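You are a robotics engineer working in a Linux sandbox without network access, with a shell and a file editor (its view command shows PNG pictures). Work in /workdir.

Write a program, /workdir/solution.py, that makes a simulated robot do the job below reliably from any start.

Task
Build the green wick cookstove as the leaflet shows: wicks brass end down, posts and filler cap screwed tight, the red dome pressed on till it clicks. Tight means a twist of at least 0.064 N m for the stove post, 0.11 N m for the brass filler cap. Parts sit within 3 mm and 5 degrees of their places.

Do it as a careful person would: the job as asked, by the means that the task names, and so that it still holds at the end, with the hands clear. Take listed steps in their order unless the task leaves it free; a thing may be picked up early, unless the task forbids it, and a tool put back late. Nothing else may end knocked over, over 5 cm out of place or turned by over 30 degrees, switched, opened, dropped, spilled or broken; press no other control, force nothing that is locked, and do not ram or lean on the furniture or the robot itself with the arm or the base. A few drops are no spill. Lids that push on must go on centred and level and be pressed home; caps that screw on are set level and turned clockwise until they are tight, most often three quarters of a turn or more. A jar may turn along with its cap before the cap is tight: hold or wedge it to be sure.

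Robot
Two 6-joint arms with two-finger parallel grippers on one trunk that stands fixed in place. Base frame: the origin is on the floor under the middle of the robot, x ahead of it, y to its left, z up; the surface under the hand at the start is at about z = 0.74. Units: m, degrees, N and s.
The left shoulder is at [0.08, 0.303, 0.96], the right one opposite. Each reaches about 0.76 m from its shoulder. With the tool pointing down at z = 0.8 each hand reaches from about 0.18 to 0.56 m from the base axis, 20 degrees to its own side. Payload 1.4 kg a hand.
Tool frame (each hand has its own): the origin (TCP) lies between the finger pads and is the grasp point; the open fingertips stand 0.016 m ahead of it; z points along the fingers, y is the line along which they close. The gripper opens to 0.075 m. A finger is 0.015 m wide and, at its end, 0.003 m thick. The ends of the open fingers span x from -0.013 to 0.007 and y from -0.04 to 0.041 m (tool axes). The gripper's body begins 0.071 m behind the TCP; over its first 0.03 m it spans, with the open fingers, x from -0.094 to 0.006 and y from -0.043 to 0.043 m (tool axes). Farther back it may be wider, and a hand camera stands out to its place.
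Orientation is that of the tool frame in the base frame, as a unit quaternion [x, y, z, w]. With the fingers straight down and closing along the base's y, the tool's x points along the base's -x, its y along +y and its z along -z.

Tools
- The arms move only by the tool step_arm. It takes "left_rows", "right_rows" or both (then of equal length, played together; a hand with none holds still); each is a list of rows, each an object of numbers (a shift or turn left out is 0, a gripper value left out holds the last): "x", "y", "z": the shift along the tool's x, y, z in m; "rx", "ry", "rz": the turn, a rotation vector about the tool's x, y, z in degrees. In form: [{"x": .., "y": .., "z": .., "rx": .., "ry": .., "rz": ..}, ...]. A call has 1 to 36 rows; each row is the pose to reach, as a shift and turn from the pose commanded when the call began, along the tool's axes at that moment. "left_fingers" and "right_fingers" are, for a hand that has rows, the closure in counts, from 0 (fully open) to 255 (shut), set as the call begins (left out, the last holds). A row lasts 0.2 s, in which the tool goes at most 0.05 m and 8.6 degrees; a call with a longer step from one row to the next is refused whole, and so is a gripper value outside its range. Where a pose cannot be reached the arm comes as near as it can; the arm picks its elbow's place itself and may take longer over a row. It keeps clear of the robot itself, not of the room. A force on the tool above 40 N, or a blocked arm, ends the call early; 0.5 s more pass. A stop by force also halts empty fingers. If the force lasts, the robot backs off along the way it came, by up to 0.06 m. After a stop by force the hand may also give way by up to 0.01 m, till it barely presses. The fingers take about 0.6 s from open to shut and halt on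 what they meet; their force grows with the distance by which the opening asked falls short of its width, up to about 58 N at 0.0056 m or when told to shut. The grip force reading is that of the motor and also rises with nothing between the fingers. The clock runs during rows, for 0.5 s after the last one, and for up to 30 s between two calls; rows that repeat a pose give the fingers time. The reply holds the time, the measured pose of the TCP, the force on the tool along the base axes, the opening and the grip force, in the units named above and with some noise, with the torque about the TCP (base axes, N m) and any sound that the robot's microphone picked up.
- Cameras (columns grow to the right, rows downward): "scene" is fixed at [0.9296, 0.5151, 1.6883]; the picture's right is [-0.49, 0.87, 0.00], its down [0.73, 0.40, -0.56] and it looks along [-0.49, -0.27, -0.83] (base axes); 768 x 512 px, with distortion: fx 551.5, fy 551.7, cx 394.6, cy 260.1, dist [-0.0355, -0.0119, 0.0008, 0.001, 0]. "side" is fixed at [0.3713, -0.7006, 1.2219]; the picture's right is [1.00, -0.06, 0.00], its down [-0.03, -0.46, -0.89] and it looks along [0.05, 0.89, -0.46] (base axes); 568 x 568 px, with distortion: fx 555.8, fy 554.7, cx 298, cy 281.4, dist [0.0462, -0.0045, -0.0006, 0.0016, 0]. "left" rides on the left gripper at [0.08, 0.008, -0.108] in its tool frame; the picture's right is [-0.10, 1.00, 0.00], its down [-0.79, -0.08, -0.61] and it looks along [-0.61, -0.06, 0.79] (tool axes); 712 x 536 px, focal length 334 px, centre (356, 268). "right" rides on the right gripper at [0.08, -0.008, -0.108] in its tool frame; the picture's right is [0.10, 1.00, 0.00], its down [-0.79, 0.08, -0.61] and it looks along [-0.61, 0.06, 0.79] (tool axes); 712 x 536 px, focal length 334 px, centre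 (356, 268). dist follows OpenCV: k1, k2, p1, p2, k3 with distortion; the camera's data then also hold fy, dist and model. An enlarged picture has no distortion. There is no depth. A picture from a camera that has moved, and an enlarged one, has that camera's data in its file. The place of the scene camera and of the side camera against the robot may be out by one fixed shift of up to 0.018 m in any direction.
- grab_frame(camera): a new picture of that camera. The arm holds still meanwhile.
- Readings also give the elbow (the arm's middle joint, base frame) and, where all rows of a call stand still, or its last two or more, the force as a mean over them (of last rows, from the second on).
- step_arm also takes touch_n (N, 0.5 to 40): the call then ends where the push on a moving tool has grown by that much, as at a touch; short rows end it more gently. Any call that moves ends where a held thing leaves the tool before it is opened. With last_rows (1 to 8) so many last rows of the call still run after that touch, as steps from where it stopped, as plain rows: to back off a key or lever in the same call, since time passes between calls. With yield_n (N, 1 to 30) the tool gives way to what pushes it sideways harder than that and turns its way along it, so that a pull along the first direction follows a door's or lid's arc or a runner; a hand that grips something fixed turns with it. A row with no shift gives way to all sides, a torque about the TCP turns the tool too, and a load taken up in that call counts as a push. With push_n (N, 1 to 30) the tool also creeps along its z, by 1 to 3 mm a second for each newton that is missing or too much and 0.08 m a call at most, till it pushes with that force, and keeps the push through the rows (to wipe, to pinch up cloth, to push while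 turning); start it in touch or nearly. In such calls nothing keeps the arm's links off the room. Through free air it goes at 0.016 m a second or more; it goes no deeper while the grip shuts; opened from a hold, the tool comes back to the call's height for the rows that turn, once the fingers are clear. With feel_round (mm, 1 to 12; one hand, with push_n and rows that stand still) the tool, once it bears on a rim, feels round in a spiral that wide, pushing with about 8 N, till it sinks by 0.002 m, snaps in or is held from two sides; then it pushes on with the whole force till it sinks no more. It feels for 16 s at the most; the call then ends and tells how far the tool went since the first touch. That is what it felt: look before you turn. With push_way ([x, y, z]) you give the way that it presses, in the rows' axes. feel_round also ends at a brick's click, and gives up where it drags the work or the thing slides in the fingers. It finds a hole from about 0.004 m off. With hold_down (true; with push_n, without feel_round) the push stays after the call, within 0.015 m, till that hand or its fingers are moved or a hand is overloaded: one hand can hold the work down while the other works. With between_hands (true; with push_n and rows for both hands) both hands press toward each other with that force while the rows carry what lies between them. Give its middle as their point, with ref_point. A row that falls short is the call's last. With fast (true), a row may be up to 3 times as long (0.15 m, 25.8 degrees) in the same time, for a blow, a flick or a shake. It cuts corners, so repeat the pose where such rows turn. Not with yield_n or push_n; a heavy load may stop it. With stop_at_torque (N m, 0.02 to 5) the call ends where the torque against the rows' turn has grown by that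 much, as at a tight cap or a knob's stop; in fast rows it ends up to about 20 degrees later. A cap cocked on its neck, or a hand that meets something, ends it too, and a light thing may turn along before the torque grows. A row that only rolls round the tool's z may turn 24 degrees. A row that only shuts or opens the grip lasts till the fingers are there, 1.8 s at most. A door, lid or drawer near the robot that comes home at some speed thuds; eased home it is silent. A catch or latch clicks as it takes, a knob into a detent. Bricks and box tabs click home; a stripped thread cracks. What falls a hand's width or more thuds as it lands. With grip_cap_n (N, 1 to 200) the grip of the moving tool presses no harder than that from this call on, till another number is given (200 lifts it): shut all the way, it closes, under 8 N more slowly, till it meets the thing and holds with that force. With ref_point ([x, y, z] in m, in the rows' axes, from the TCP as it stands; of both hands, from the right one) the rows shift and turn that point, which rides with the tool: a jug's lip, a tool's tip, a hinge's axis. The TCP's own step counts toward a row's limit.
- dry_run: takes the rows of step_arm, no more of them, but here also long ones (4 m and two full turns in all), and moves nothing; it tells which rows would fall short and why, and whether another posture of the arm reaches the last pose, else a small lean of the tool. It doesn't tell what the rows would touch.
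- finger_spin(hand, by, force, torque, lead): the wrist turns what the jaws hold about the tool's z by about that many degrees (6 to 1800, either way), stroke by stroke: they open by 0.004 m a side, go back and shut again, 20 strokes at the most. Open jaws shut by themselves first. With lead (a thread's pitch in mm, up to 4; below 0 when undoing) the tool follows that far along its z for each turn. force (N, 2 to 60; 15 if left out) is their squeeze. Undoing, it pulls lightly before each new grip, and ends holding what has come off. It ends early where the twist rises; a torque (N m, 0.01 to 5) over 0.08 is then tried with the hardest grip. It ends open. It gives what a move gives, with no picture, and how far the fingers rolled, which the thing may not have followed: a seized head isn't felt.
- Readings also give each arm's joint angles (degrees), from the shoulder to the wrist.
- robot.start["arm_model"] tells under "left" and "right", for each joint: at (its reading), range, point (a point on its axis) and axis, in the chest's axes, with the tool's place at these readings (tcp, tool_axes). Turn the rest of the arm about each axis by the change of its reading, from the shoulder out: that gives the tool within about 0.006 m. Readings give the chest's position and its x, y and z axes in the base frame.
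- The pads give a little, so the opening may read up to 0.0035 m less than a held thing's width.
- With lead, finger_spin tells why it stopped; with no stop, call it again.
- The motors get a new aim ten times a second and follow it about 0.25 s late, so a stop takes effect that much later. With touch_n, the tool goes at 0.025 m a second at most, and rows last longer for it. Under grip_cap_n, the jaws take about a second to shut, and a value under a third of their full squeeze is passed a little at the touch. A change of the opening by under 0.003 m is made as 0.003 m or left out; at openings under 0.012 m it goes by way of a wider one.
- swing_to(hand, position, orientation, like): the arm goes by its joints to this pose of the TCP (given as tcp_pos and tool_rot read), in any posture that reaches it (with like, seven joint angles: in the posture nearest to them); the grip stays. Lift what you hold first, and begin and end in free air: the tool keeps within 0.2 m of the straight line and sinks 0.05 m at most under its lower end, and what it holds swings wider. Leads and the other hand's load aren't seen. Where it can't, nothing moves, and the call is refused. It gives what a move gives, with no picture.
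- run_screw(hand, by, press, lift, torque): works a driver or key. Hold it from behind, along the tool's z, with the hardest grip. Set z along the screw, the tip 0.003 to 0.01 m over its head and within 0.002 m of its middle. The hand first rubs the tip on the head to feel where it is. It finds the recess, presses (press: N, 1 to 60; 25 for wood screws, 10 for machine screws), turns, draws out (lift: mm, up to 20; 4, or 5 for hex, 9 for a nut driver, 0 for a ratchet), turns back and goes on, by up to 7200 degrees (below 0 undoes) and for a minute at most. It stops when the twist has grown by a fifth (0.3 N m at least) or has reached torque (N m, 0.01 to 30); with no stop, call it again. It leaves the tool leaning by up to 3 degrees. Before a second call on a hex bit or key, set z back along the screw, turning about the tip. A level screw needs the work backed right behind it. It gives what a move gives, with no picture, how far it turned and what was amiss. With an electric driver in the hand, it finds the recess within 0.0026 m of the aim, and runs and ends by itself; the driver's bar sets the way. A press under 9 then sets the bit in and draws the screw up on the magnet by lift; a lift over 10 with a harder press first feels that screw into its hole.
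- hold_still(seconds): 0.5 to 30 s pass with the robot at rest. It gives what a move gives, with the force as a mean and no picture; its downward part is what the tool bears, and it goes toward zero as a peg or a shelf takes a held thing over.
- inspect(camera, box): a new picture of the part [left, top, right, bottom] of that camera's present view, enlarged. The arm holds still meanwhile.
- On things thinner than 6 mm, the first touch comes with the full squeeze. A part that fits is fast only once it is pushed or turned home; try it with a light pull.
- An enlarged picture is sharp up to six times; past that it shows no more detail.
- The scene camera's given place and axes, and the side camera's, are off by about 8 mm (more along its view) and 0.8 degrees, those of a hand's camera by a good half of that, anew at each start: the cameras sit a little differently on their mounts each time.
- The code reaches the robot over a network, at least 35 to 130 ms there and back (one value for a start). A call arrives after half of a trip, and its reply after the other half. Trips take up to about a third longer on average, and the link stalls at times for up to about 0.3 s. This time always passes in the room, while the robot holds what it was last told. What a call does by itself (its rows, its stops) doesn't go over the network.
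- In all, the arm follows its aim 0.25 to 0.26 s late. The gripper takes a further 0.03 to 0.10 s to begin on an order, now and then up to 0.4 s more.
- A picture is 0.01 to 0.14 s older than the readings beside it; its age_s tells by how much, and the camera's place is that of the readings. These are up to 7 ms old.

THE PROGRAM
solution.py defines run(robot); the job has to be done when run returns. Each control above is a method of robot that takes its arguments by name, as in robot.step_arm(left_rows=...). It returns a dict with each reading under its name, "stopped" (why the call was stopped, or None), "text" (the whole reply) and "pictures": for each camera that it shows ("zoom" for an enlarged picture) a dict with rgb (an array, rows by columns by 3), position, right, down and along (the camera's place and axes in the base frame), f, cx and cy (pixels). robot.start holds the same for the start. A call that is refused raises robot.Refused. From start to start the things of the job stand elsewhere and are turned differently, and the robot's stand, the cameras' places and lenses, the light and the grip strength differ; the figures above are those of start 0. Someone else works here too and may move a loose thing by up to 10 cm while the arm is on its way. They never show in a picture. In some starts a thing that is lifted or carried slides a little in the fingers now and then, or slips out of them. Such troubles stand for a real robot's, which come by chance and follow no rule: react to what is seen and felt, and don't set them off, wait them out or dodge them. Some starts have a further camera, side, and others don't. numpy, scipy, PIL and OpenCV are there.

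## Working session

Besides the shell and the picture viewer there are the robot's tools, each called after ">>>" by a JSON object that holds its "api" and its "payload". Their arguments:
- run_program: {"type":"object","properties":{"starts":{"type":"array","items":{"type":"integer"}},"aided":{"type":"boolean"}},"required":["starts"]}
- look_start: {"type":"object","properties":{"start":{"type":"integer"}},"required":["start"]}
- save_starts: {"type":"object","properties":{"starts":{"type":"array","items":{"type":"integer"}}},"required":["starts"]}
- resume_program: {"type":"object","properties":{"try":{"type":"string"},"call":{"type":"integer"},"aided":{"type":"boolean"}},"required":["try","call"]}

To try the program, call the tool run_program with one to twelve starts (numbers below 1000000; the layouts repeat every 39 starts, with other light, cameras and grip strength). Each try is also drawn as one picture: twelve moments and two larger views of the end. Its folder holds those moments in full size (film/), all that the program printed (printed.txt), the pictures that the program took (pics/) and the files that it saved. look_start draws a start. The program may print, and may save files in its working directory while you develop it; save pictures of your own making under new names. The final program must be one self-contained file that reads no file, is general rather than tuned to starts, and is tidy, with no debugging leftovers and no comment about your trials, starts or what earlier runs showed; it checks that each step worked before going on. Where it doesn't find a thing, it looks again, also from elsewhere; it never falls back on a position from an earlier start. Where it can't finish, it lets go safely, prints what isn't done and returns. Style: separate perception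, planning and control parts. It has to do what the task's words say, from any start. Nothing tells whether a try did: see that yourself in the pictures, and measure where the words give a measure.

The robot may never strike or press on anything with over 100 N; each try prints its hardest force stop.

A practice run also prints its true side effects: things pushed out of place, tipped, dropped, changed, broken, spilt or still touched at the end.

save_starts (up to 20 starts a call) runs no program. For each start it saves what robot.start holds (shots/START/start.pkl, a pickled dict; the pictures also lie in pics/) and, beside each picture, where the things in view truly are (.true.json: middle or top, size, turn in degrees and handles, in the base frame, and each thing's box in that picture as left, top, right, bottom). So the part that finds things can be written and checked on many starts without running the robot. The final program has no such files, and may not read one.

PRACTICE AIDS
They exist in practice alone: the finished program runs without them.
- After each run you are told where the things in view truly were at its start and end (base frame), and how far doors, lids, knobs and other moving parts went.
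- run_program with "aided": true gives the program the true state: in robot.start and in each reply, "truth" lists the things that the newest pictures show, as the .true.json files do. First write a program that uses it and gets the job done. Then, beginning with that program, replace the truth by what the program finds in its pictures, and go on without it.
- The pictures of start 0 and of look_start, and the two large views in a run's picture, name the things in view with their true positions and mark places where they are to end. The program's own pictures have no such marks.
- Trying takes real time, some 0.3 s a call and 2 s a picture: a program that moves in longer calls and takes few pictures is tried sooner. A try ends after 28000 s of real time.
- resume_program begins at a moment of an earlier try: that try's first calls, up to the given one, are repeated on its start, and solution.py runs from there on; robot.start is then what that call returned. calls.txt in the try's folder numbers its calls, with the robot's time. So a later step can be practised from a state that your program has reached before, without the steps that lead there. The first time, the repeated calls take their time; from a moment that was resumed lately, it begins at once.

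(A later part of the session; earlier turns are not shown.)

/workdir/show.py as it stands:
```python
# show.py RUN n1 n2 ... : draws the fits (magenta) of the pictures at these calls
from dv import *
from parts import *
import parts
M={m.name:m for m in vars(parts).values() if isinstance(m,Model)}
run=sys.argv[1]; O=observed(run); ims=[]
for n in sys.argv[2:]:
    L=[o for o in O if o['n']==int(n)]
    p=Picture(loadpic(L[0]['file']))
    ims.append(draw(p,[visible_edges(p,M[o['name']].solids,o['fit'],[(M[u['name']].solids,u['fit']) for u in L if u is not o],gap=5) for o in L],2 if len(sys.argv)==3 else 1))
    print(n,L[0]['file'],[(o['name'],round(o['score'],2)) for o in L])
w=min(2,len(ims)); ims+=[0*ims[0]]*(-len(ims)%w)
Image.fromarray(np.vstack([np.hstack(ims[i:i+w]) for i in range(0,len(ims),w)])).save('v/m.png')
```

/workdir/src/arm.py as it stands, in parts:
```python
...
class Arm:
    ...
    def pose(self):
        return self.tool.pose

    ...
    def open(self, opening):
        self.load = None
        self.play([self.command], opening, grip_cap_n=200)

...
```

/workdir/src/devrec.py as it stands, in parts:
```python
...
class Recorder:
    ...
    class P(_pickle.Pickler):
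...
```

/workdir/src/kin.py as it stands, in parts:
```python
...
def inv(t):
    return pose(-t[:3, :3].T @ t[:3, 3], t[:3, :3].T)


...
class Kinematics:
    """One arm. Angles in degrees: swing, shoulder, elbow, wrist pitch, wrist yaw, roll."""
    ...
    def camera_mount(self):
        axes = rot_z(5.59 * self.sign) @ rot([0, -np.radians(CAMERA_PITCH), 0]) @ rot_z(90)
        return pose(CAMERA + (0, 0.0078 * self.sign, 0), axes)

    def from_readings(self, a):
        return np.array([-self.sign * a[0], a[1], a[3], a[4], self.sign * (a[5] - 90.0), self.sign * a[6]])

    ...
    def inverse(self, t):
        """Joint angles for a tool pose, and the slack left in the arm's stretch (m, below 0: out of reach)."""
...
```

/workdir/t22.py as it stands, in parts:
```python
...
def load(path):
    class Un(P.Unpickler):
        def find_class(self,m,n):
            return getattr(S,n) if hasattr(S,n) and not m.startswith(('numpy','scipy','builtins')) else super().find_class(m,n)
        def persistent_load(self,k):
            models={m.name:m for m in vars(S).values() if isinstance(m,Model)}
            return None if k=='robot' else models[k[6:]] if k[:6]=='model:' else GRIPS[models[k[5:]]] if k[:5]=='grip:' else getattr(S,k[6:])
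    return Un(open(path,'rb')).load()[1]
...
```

```bash
cd /workdir; awk -F'[][ ]' '($2>=60 && $2<=74)' runs/024_start30/dev.txt | cut -c1-150; awk -F'[][ ]' '($2>=28 && $2<=40)' runs/024_start36/dev.txt | cut -c1-150;  python show.py runs/024_start30 66 73
```

```text
[63 26 194] obs tank f1020 score 0.00 n0 [0. 0. 0. 0. 0. 0.]
[63 26 194] obs tank f1011 score 0.79 n601 [-0.03  0.14  0.15  0.02 -0.03  0.05]
[63 26 194] obs post f1020 score 0.75 n172 [-10.92  -5.86   6.22  -0.94   1.39  -0.1 ]
[63 26 194] obs post f1011 score 0.88 n145 [ 1.1  -0.09 -1.12  0.17  0.25  0.12]
[63 26 194] SEATED post True [ 0.29 -0.31  0.03]
[63 27 195] TWIST post left 39 0.1 120.0
[66 27 202] obs tank f334 score 0.00 n0 [0. 0. 0. 0. 0. 0.]
[66 27 202] obs post f334 score 0.12 n44 [ 3.16  7.31 -3.16  0.33 -0.52 -0.66]
[66 27 202] TROUBLE the tank is not where it should be
[70 29 211] search tank 0.47 0.77 (457 69) | 0.19 0.77 (457 69) | 0.17 0.22 (507 67) | 0.16 0.20 (476 28)
[70 29 211] FOUND AGAIN tank [457.14  68.56] [469.39  62.83]
[70 29 211] TWIST post left 29 0.1 120.0
[73 30 217] WIDE tank 0.46
[73 30 217] obs tank f424 score 0.94 n86 [ 9.26 23.78  8.79  1.39 -0.58  0.39]
[73 30 217] obs post f424 score 0.81 n103 [-5.8  -4.71 10.38 -0.85  1.28  0.  ]
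[73 30 217] TROUBLE the post has moved
[28 9 79] obs tank f334 score 0.80 n552 [-0.27  0.9   0.77  0.13  0.18 -0.2 ]
[28 11 81] search heat shield 0.50 0.85 (588 226) | 0.33 0.76 (591 224) | 0.31 0.80 (592 223) | 0.29 0.17 (529 276) | 0.29 0.77 (584 225)
[28 13 85] search pot ring 0.63 0.86 (538 -243) | 0.58 0.88 (539 -242) | 0.56 0.84 (538 -240) | 0.17 0.25 (560 440) | 0.15 0.22 (645 356)
[28 16 91] search wick block 0.52 0.80 (372 236) | 0.50 0.80 (372 236) | 0.43 0.81 (379 233) | 0.43 0.86 (379 229) | 0.42 0.86 (379 229)
[28 19 98] search post block 0.42 0.79 (342 -286) | 0.30 0.61 (339 -280) | 0.27 0.47 (342 -238) | 0.25 0.33 (386 -236) | 0.23 0.21 (335 -202)
[28 20 100] search outer sleeve 0.70 0.77 (568 374) | 0.68 0.91 (571 371) | 0.67 0.77 (571 373) | 0.42 0.43 (513 267) | 0.38 0.21 (513 343)
[28 21 101] search inner sleeve 0.71 0.65 (341 372) | 0.61 0.40 (489 262) | 0.55 0.25 (503 341) | 0.51 0.29 (505 385) | 0.46 0.28 (575 389)
[28 22 102] search flame spreader 0.62 0.87 (311 -47) | 0.60 0.78 (310 -44) | 0.36 0.40 (861 27) | 0.34 0.00 (626 36) | 0.32 0.40 (732 62)
[28 23 103] search red dome 0.72 0.86 (402 -313) | 0.67 0.81 (401 -306) | 0.15 0.25 (508 375)
[28 24 104] search filler cap 0.70 0.87 (313 -171) | 0.66 0.75 (312 -165) | 0.29 0.00 (394 316) | 0.23 0.75 (313 -172)
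[28 25 104] PLAN post right 1.66 [(36, -12), (36, 30)]
[30 25 120] obs post block f681 score 0.69 n42 [ 5.69  0.58 -0.22  0.03 -0.06  0.39]
[30 25 120] obs post f681 score 0.66 n105 [-0.69 -0.57 -0.81 -0.92  0.19  0.03]
[32 25 123] obs post f752 score 0.71 n151 [-0.59  0.11  0.41 -0.19  0.34  0.04]
[36 25 129] at grip w26.0 F [1.2 0.8 0.1] T [-0.02  0.01  0.01] [-0.32  0.47 -0.47 -0.12 -0.04 -0.13]  
[37 25 132] gripped w12.9 F [0.6 1.  0.3] T [-0.04 -0.02 -0.01] [-0.22 -0.02 -0.26  0.28 -0.1  -0.27]  
[39 25 135] obs post f466 score 0.77 n62 [-0.34 -2.87  0.11 -0.16  0.07 -0.03]
[39 25 135] held [-0.74 -2.5   0.45 -0.28  0.37  0.24]
[40 25 137] NO ROUTE right [ 0.34 -0.28  0.85] [0.57 0.   0.95]
[40 25 137] TROUBLE there is no way for the right arm
66 runs/024_start30/pics/079_left.png [('tank', 0.0), ('post', np.float64(0.12))]
73 runs/024_start30/pics/087_zoom.png [('tank', np.float64(0.94)), ('post', np.float64(0.81))]
```

View /workdir/v/m.png

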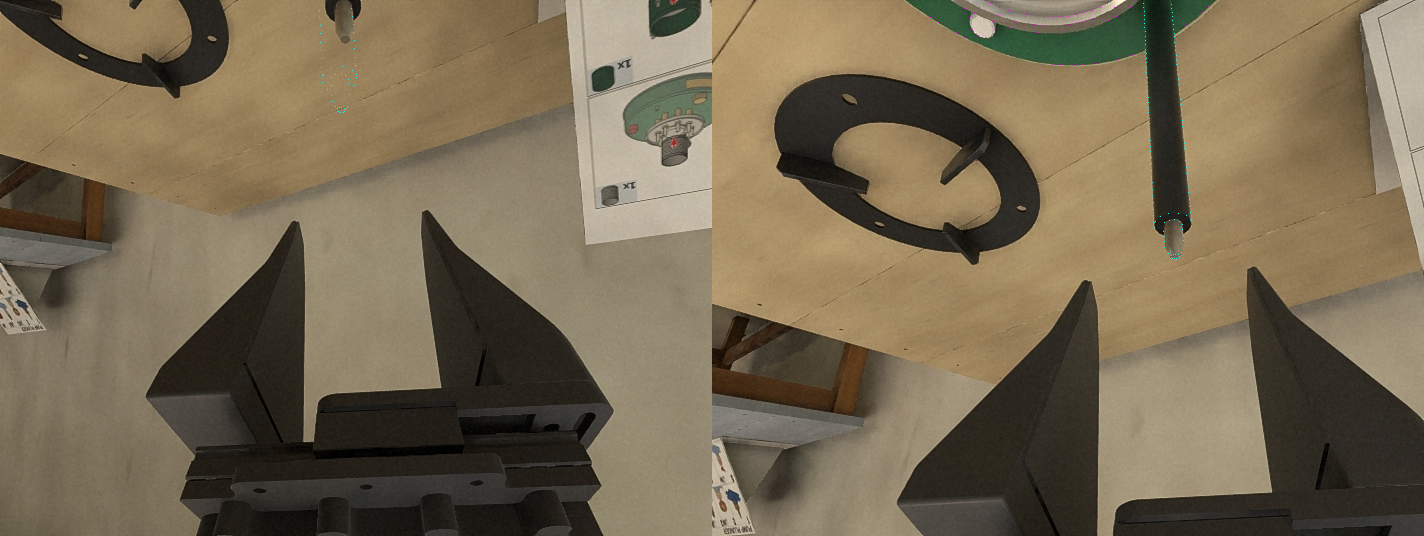

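```bash
cd /workdir; awk -F'[][ ]' '($2>=10 && $2<=63)' runs/024_start30/dev.txt | grep -v search | cut -c1-120
```

```text
[13 7 41] fingers 0.80 [  1.89  -7.01 125.39]
[13 9 42] obs tank f334 score 0.80 n589 [ 3.02 -7.71 10.93  2.89 -1.97  0.05]
[15 9 47] obs tank f334 score 0.81 n581 [-0.94  5.97  3.01  1.27 -0.39  0.18]
[17 9 51] obs tank f334 score 0.78 n511 [ 2.31  0.13  3.9   0.26 -0.81 -0.32]
[19 9 56] obs tank f334 score 0.83 n557 [-0.62 -2.44 -3.09 -0.64  0.23 -0.21]
[22 9 68] fingers 0.75 [ -0.04  -2.56 132.21]
[22 9 68] obs tank f334 score 0.83 n576 [-7.34 14.9   8.01  1.26  1.09 -1.47]
[24 9 73] obs tank f334 score 0.90 n554 [-0.37 -0.54 -0.92 -0.09  0.03  0.24]
[26 10 77] obs tank f334 score 0.81 n520 [-0.37 -0.29  0.2  -0.02 -0.05 -0.14]
[28 10 82] obs tank f334 score 0.78 n553 [-0.99 -0.61  2.01 -0.01  0.24 -0.12]
[28 25 109] PLAN post left 1.11 [(32, -68), (32, -29)]
[31 25 134] obs post block f670 score 0.71 n43 [-7.64 -0.72  5.62 -0.41  0.7   0.53]
[31 25 134] obs post f670 score 0.88 n130 [-3.51 -1.06  6.62 -0.29  1.37  0.  ]
[33 25 137] obs post f748 score 0.83 n161 [ 0.31  0.53  1.79 -0.04  0.23  0.03]
[40 25 145] at grip w25.9 F [-1.5  3.2 -0.5] T [-0.02 -0.01 -0.01] [-0.05 -0.06  0.35 -0.05  0.05  0.15]  
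[41 25 148] gripped w12.9 F [-0.9  2.2  0.2] T [-0.01  0.01  0.  ] [0.34 0.13 0.74 0.12 0.14 0.15]  
[43 25 154] obs post f520 score 0.89 n135 [ 1.84  1.88  1.02  0.91 -0.38  0.03]
[43 25 154] held [ 1.43  1.85  0.22  0.77 -0.29 -0.12]
[47 26 169] obs tank f334 score 0.96 n24 [-2.08 -1.03 -1.05 -0.23  0.22  1.  ]
[47 26 169] obs tank f535 score 0.84 n667 [ 1.94  2.07 -0.49 -0.09 -0.04 -1.29]
[47 26 169] obs post f334 score 0.91 n90 [ 3.11 -0.7  -3.87 -0.45 -0.27  0.36]
[47 26 169] obs post f535 score 0.97 n58 [-0.18 -0.14  1.41  0.45  0.18 -0.27]
[48 26 171] drop 4.7 miss [ 1.94 -0.14 54.91 -0.59 -0.06] F [-3.2  1.7 -1.9] w12.9  
[49 26 173] drop 31.2 miss [-3.33  1.41 21.8   0.56 -0.5 ] F [ 0.9 -0.7  0.3] w12.9  
[50 26 174] drop 3.1 miss [-1.17  1.19 17.49  0.29 -0.38] F [ 3.  -0.3 -1.1] w12.9  
[52 26 177] obs tank f511 score 0.90 n123 [-0.44 -0.02  0.13  0.15  0.02  0.33]
[52 26 177] obs tank f937 score 0.80 n583 [ 0.54  0.71  0.28  0.04 -0.07 -0.22]
[52 26 177] obs post f511 score 0.88 n133 [-0.48 -0.93 -0.1  -0.13  0.09  0.16]
[52 26 177] obs post f937 score 0.94 n91 [-0.63 -0.58  0.29  0.03 -0.09 -0.12]
[53 26 178] drop 2.4 miss [-0.83  0.61 13.97  0.27 -0.29] F [ 3.  -1.6 -0.8] w12.9  
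[54 26 180] drop 0.5 miss [ 0.54 -0.43 13.64  0.02  0.11] F [ 3.9 -1.5  0.9] w12.9  
[55 26 182] drop 2.4 miss [-0.15 -0.7  10.76  0.14  0.11] F [ 1.7 -1.7  0. ] w12.9  
[56 26 183] drop 2.4 miss [-0.89  0.11  8.58  0.23  0.07] F [ 3.1 -1.1 -0.7] w12.9  
[57 26 185] drop 7.0 miss [-0.63 -0.33  3.56  0.23  0.07] F [-4.1  1.  -0.9] w12.9  
[58 26 186] drop 2.0 miss [-0.84 -0.51  2.58  0.32  0.02] F [-1.8  1.3 -1.4] w12.9  
[59 26 188] drop 1.5 miss [-0.59  0.41  1.55  0.2   0.02] F [-0.1  0.6  1.6] w12.9  
[63 26 194] obs tank f1020 score 0.00 n0 [0. 0. 0. 0. 0. 0.]
[63 26 194] obs tank f1011 score 0.79 n601 [-0.03  0.14  0.15  0.02 -0.03  0.05]
[63 26 194] obs post f1020 score 0.75 n172 [-10.92  -5.86   6.22  -0.94   1.39  -0.1 ]
[63 26 194] obs post f1011 score 0.88 n145 [ 1.1  -0.09 -1.12  0.17  0.25  0.12]
[63 26 194] SEATED post True [ 0.29 -0.31  0.03]
[63 27 195] TWIST post left 39 0.1 120.0
```

```bash
cd /workdir; awk -F'[][ ]' '($2>=10 && $2<=92)' runs/024_start33/dev.txt | grep -E 'obs|fing' | cut -c1-110
```

```text
[13 7 36] fingers 0.93 [  5.46  -3.18 138.54]
[13 8 37] obs tank f334 score 0.81 n566 [ 2.61 36.87  3.28  2.28 -0.03  0.01]
[15 8 42] obs tank f334 score 0.80 n558 [-2.13 -0.55  0.98 -0.51  0.25  0.28]
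[17 9 47] obs tank f334 score 0.79 n511 [-1.39  1.29  1.08  0.07 -0.19  0.38]
[19 9 51] obs tank f334 score 0.80 n546 [-1.   -0.82 -2.03 -0.19 -0.14 -0.08]
[22 9 62] fingers 0.84 [  1.05  -2.44 136.57]
[22 9 62] obs tank f334 score 0.80 n567 [ 6.9   0.91 -8.39 -2.5  -1.49  2.88]
[24 9 67] obs tank f334 score 0.87 n547 [-4.43 -1.85  2.18 -0.11  0.59  0.32]
[26 9 71] obs tank f334 score 0.79 n514 [-0.69 -0.34 -0.01  0.17 -0.08  0.03]
[28 9 75] obs tank f334 score 0.79 n554 [ 1.37  1.37  0.7   0.14 -0.15 -0.12]
[31 25 124] obs post block f986 score 0.82 n132 [-9.12 -0.23  3.32 -0.01  0.69  0.39]
[31 25 124] obs post f986 score 0.72 n166 [-2.72  0.22  2.28  0.5   0.87 -0.01]
[33 25 127] obs post f729 score 0.72 n159 [ 0.58  0.17  4.52 -0.17  0.57 -0.03]
[43 25 146] obs post f486 score 0.73 n92 [ 1.61  2.62  6.83  1.48 -0.06  0.04]
[47 25 161] obs tank f334 score 0.85 n136 [-0.44 -1.58 -3.26 -0.43  0.28  0.12]
[47 25 161] obs tank f542 score 0.79 n672 [-0.39 -0.46  0.22 -0.   -0.11 -0.15]
[47 25 161] obs post f334 score 0.89 n65 [ 6.86  1.32 -3.57  0.4  -2.7   0.31]
[47 25 161] obs post f542 score 0.98 n44 [-2.9   2.56 -1.76  1.55  2.34  0.08]
[51 25 167] obs tank f334 score 0.80 n199 [ 0.61  0.62 -3.11 -0.02  0.06 -0.01]
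[51 25 167] obs tank f932 score 0.77 n587 [ 0.16 -0.04  0.35  0.02 -0.07  0.19]
[51 25 168] obs post f334 score 0.87 n64 [ 0.85  0.18 -1.81  0.01 -0.97  0.03]
[51 25 168] obs post f932 score 0.98 n67 [-2.84  1.62 -1.31  0.59  1.12  0.02]
[56 25 175] obs tank f334 score 0.80 n227 [ 1.41 -0.15 -1.09 -0.05  0.02 -0.32]
[56 25 175] obs tank f962 score 0.78 n594 [-0.39  0.04  0.21  0.08 -0.04  0.26]
[56 26 175] obs post f334 score 0.86 n61 [ 0.98  1.18 -0.01  0.03 -0.97 -0.1 ]
[56 26 175] obs post f962 score 0.97 n64 [-2.13 -1.06 -0.53 -0.38  0.96  0.11]
[66 26 193] obs tank f334 score 0.76 n265 [-0.36  0.98 -0.04  0.06 -0.05 -0.05]
[66 26 193] obs tank f1000 score 0.75 n597 [ 0.18 -0.17  0.06  0.06 -0.05  0.14]
[66 26 193] obs post f334 score 0.83 n54 [-2.75 -1.11  0.51 -0.31  1.25 -0.06]
[66 26 193] obs post f1000 score 0.96 n59 [ 0.36  0.08 -0.3  -0.   -0.51  0.02]
[72 26 207] obs tank f334 score 0.78 n279 [-1.62  0.17  6.59  2.92 -0.56  1.26]
[72 26 207] obs tank f608 score 0.37 n725 [ 0.54 13.84  1.8   0.21 -0.1   0.98]
[72 26 208] obs post f334 score 0.81 n62 [-25.02  -8.83  12.97  -3.45   8.7    0.15]
[72 26 208] obs post f608 score 0.72 n52 [-4.34  3.37 -1.93  0.99  0.27  0.19]
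[75 26 212] obs tank f428 score 0.79 n271 [-0.22  1.44  0.2   0.77  0.02  0.62]
[75 26 212] obs tank f973 score 0.11 n601 [-0.21  5.56  0.66 -0.07  0.08  0.06]
[75 26 212] obs post f428 score 0.82 n72 [-1.89 -2.6   1.25 -0.53 -0.49  0.24]
[75 26 212] obs post f973 score 0.69 n65 [-2.53 -0.92 -0.16 -0.04  1.7   0.04]
[78 27 217] obs tank f429 score 0.80 n272 [-0.45  0.54 -1.77 -0.21  0.22  0.46]
[78 27 217] obs tank f983 score 0.09 n603 [-0.79  3.05  0.97 -0.07  0.14  0.16]
[78 27 217] obs post f429 score 0.87 n67 [ 4.6   0.21 -1.73  0.53 -2.84  0.28]
[78 27 217] obs post f983 score 0.69 n60 [-2.8  -2.31  0.14 -0.69  1.97  0.09]
[83 27 227] obs tank f334 score 0.79 n243 [-0.86 -0.48 -4.15 -1.95 -0.07  0.58]
[83 27 227] obs tank f895 score 0.18 n576 [-0.19  0.42 -0.   -0.03  0.    0.08]
[83 27 227] obs post f334 score 0.85 n61 [ 7.13 -0.54 -5.94  1.03 -2.93  0.56]
[83 27 227] obs post f895 score 0.90 n63 [-1.64 -5.53  0.4  -1.35  2.65  0.16]
[88 27 237] obs tank f334 score 0.83 n229 [-1.06  0.44 -0.06 -1.08  0.14  0.08]
[88 27 237] obs tank f567 score 0.79 n693 [-0.62  1.34 -0.49 -0.03 -0.03  1.13]
[88 27 237] obs post f334 score 0.91 n67 [ 6.64  3.51 -7.12  0.49 -1.45 -0.51]
[88 27 237] obs post f567 score 0.97 n45 [ 2.18  2.76  3.15  2.16 -0.44  0.12]
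[92 27 243] obs tank f418 score 0.80 n256 [-0.79 -0.38  0.16 -0.3  -0.08 -0.3 ]
[92 27 243] obs tank f947 score 0.78 n577 [-0.07 -0.45 -0.13 -0.01 -0.01  0.2 ]
[92 27 243] obs post f418 score 0.91 n84 [ 0.42 -0.26 -0.49  0.11 -0.05 -0.15]
[92 27 243] obs post f947 score 0.96 n69 [ 1.15 -0.7   0.11 -0.21 -0.21  0.05]
```

```bash
cd /workdir; cat > t26.py <<'EOF'
from t22 import *
os.chdir('/workdir')
def walk(run):
    log=P.load(open(run+'/log.pkl','rb')); n=0; last={}
    for name,kw,r,p in log:
        if name=='note':
            if kw=='observe': yield 'obs',r
            continue
        n+=1
        if name=='step_arm': last=r; yield 'step',(n,kw,r)
        else:
            s=kw['camera']; d=list(p.values())[0]; K=Kinematics(s); u,_,v=np.linalg.svd(np.array([d['right'],d['down'],d['along']]).T)
            t=pose(d['position'],u@v)@inv(K.camera_mount())
            yield 'pic',(n,s,t,K,last,d)
if __name__=='__main__':
  for run in sys.argv[1:]:
    for k,x in walk(run):
        if k=='step': mv=x
        if k=='pic':
            n,s,t,K,last,d=x
            q=K.from_readings(last[s+'_joint angles']); qi,sl=K.inverse(t)
            if n<75: print(n,s[0],'age',d['age_s'],'rows',len(mv[1].get(s+'_rows',[])),'q',qi.round(1),'slack %.0f'%(sl*1e3),'dq',(qi-q).round(2),'dp',((t[:3,3]-last[s+'_tcp_pos'])*1e3).round(1))
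EOF
python t26.py runs/024_start30
```

```text
2 r age 0.104 rows 3 q [ 30.1  10.9  82.4  79.8  -2.3 -20. ] slack 90 dq [-0.02  0.07 -0.13  0.09  0.01 -0.07] dp [-0.   0.3  0.2]
4 r age 0.122 rows 3 q [14.5  2.  80.8 71.8 -2.  -4. ] slack 86 dq [-0.03  0.06  0.03 -0.04  0.06 -0.01] dp [ 0.1 -0.1 -0.1]
7 l age 0.123 rows 7 q [ 33.1  13.1  79.3  80.5  -2.7 -22.9] slack 82 dq [-0.01  0.12 -0.07 -0.06  0.03 -0.06] dp [ 0.4  0.4 -0.3]
9 l age 0.107 rows 3 q [ 20.5   9.5  72.1  73.4  -6.5 -14.6] slack 65 dq [-0.04  0.06  0.07 -0.05 -0.04 -0.05] dp [ 0.2  0.  -0.3]
11 l age 0.122 rows 7 q [-25.9  11.2  82.3  77.6   2.4  15.6] slack 90 dq [ 0.08  0.16 -0.09  0.07 -0.02 -0.03] dp [ 0.6  0.4 -0.3]
13 l age 0.118 rows 3 q [-29.5  31.3  65.8  67.7   0.3   0.4] slack 52 dq [ 0.07  0.09 -0.   -0.01 -0.05 -0.02] dp [ 0.3  0.  -0.5]
15 l age 0.131 rows 8 q [-38.2  38.6  51.1  80.4  13.8  66.5] slack 27 dq [ 0.04  0.19 -0.21  0.09 -0.01 -0.12] dp [ 0.6  0.1 -0.1]
17 l age 0.105 rows 7 q [-42.9 -10.3 119.6  35.3  16.5  25.8] slack 205 dq [ 0.11 -0.13  0.23 -0.17 -0.02 -0.3 ] dp [-0.   0.7  0.1]
19 l age 0.104 rows 10 q [-23.1  38.6  49.9  81.5 -13.4 -62.9] slack 25 dq [ 0.03  0.08 -0.18  0.1   0.01  0.02] dp [ 0.1  0.1 -0.5]
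22 r age 0.109 rows 15 q [41.9 47.9 37.3 79.1 -0.   0. ] slack 11 dq [ 0.04  0.14 -0.28  0.17  0.1   0.01] dp [-0.1  0.4  0.4]
24 r age 0.126 rows 6 q [30.  42.4 48.8 72.1 20.  52.1] slack 24 dq [-0.01  0.12 -0.11  0.11  0.09  0.08] dp [ 0.3 -0.3 -0.2]
26 r age 0.11 rows 4 q [ 31.9   6.4 104.   35.8  13.5  19.3] slack 152 dq [-0.08  0.02 -0.04  0.04  0.07  0.  ] dp [ 0.  -0.2  0.1]
28 r age 0.12 rows 8 q [ 52.9  41.7  50.4  71.4 -20.9 -54.7] slack 26 dq [ 0.05 -0.   -0.07  0.15  0.06 -0.07] dp [-0.4  0.   0.2]
31 l age 0.113 rows 22 q [-64.2  56.3  31.8  56.4  -1.4   0.6] slack 6 dq [-0.02  0.09 -0.23  0.02 -0.09 -0.06] dp [-0.2 -0.2  0.3]
33 l age 0.111 rows 3 q [-64.2  55.   38.2  51.3  -1.4   1.2] slack 12 dq [ 0.09  0.05 -0.03  0.07 -0.03 -0.04] dp [ 0.5  0.2 -0.1]
43 l age 0.123 rows 7 q [-64.1  54.   38.2  51.6  -1.6   1.5] slack 12 dq [ 0.06  0.04 -0.09  0.07 -0.08 -0.  ] dp [ 0.5  0.3 -0.1]
46 l age 0.132 rows 0 q [-25.8  45.6  42.8  55.5  -0.8   0.7] slack 16 dq [ 0.05  0.13 -0.22  0.11  0.03 -0.05] dp [ 0.2  0.1 -0.1]
47 r age 0.126 rows 14 q [35.9 13.1 84.8 45.5  0.  -1.1] slack 96 dq [ 0.    0.04 -0.12 -0.    0.01  0.05] dp [ 0.   0.3 -0.1]
51 l age 0.115 rows 1 q [-25.7  46.1  51.1  47.5  -1.    1.1] slack 27 dq [ 0.    0.09 -0.17  0.11 -0.03 -0.01] dp [ 0.5  0.3 -0.4]
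52 r age 0.109 rows 0 q [35.9 13.1 84.8 45.5  0.  -1.1] slack 96 dq [-0.1   0.05 -0.12  0.1   0.03  0.05] dp [0.2 0.  0. ]
62 l age 0.112 rows 6 q [-25.7  51.5  28.6  63.1  -1.    1.3] slack 4 dq [ 0.06  0.03 -0.12  0.09 -0.    0.02] dp [-0.2  0.4 -0.2]
63 r age 0.106 rows 0 q [35.9 13.2 84.8 45.5  0.  -1.1] slack 96 dq [-0.1   0.08 -0.12  0.08  0.01  0.04] dp [ 0.2  0.1 -0. ]
66 l age 0.131 rows 2 q [-26.1  39.4  49.4  47.6   0.8   4.4] slack 25 dq [ 0.01 -0.04 -0.04 -0.14 -0.05 -0.09] dp [ 0.6 -0.   1.3]
70 l age 0.122 rows 5 q [-30.5  16.5  84.8  58.8   0.8   4.3] slack 96 dq [ 0.1   0.04  0.22  0.02  0.02 -0.09] dp [-0.9  0.8 -1.8]
73 l age 0.125 rows 4 q [-26.1  48.4  32.4  64.2   1.1   4.5] slack 7 dq [ 0.1  -0.25  0.49 -0.46 -0.08 -0.1 ] dp [0.8 0.1 0.2]
```

```bash
cd /workdir && ls && wc -l src/*.py
```

```text
__pycache__
bak
build.py
dev.txt
dv.py
fit1.py
lg.py
mont.py
pics
prof.py
runs
shapefit.py
shots
show.py
solution.py
src
start0
t1.py
t10.py
t11.py
t12.py
t13.py
t14.py
t15.py
t16.py
t17.py
t18.py
t19.py
t2.py
t20.py
t21.py
t22.py
t23.py
t24.py
t25.py
t26.py
t3.py
t4.py
t5.py
t6.py
t7.py
t8.py
t9.py
v
   125 src/arm.py
   125 src/belief.py
    97 src/devrec.py
    12 src/exp0.py
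    32 src/exp1.py
    10 src/exp10.py
    11 src/exp11.py
    12 src/exp12.py
    23 src/exp13.py
    48 src/exp14.py
    22 src/exp15.py
    35 src/exp16.py
    12 src/exp17.py
    59 src/exp2.py
    39 src/exp3.py
    31 src/exp3a.py
    20 src/exp4.py
    23 src/exp5.py
    31 src/exp6.py
    32 src/exp7.py
    32 src/exp8.py
    17 src/exp9.py
    25 src/exp_base.py
   125 src/eyes.py
   112 src/finding.py
   275 src/fitter.py
    45 src/job.py
   124 src/kin.py
    92 src/old_survey.py
   106 src/parts.py
   137 src/planning.py
   169 src/room.py
   180 src/shapes.py
   186 src/vision.py
   147 src/work.py
  2571 total
```

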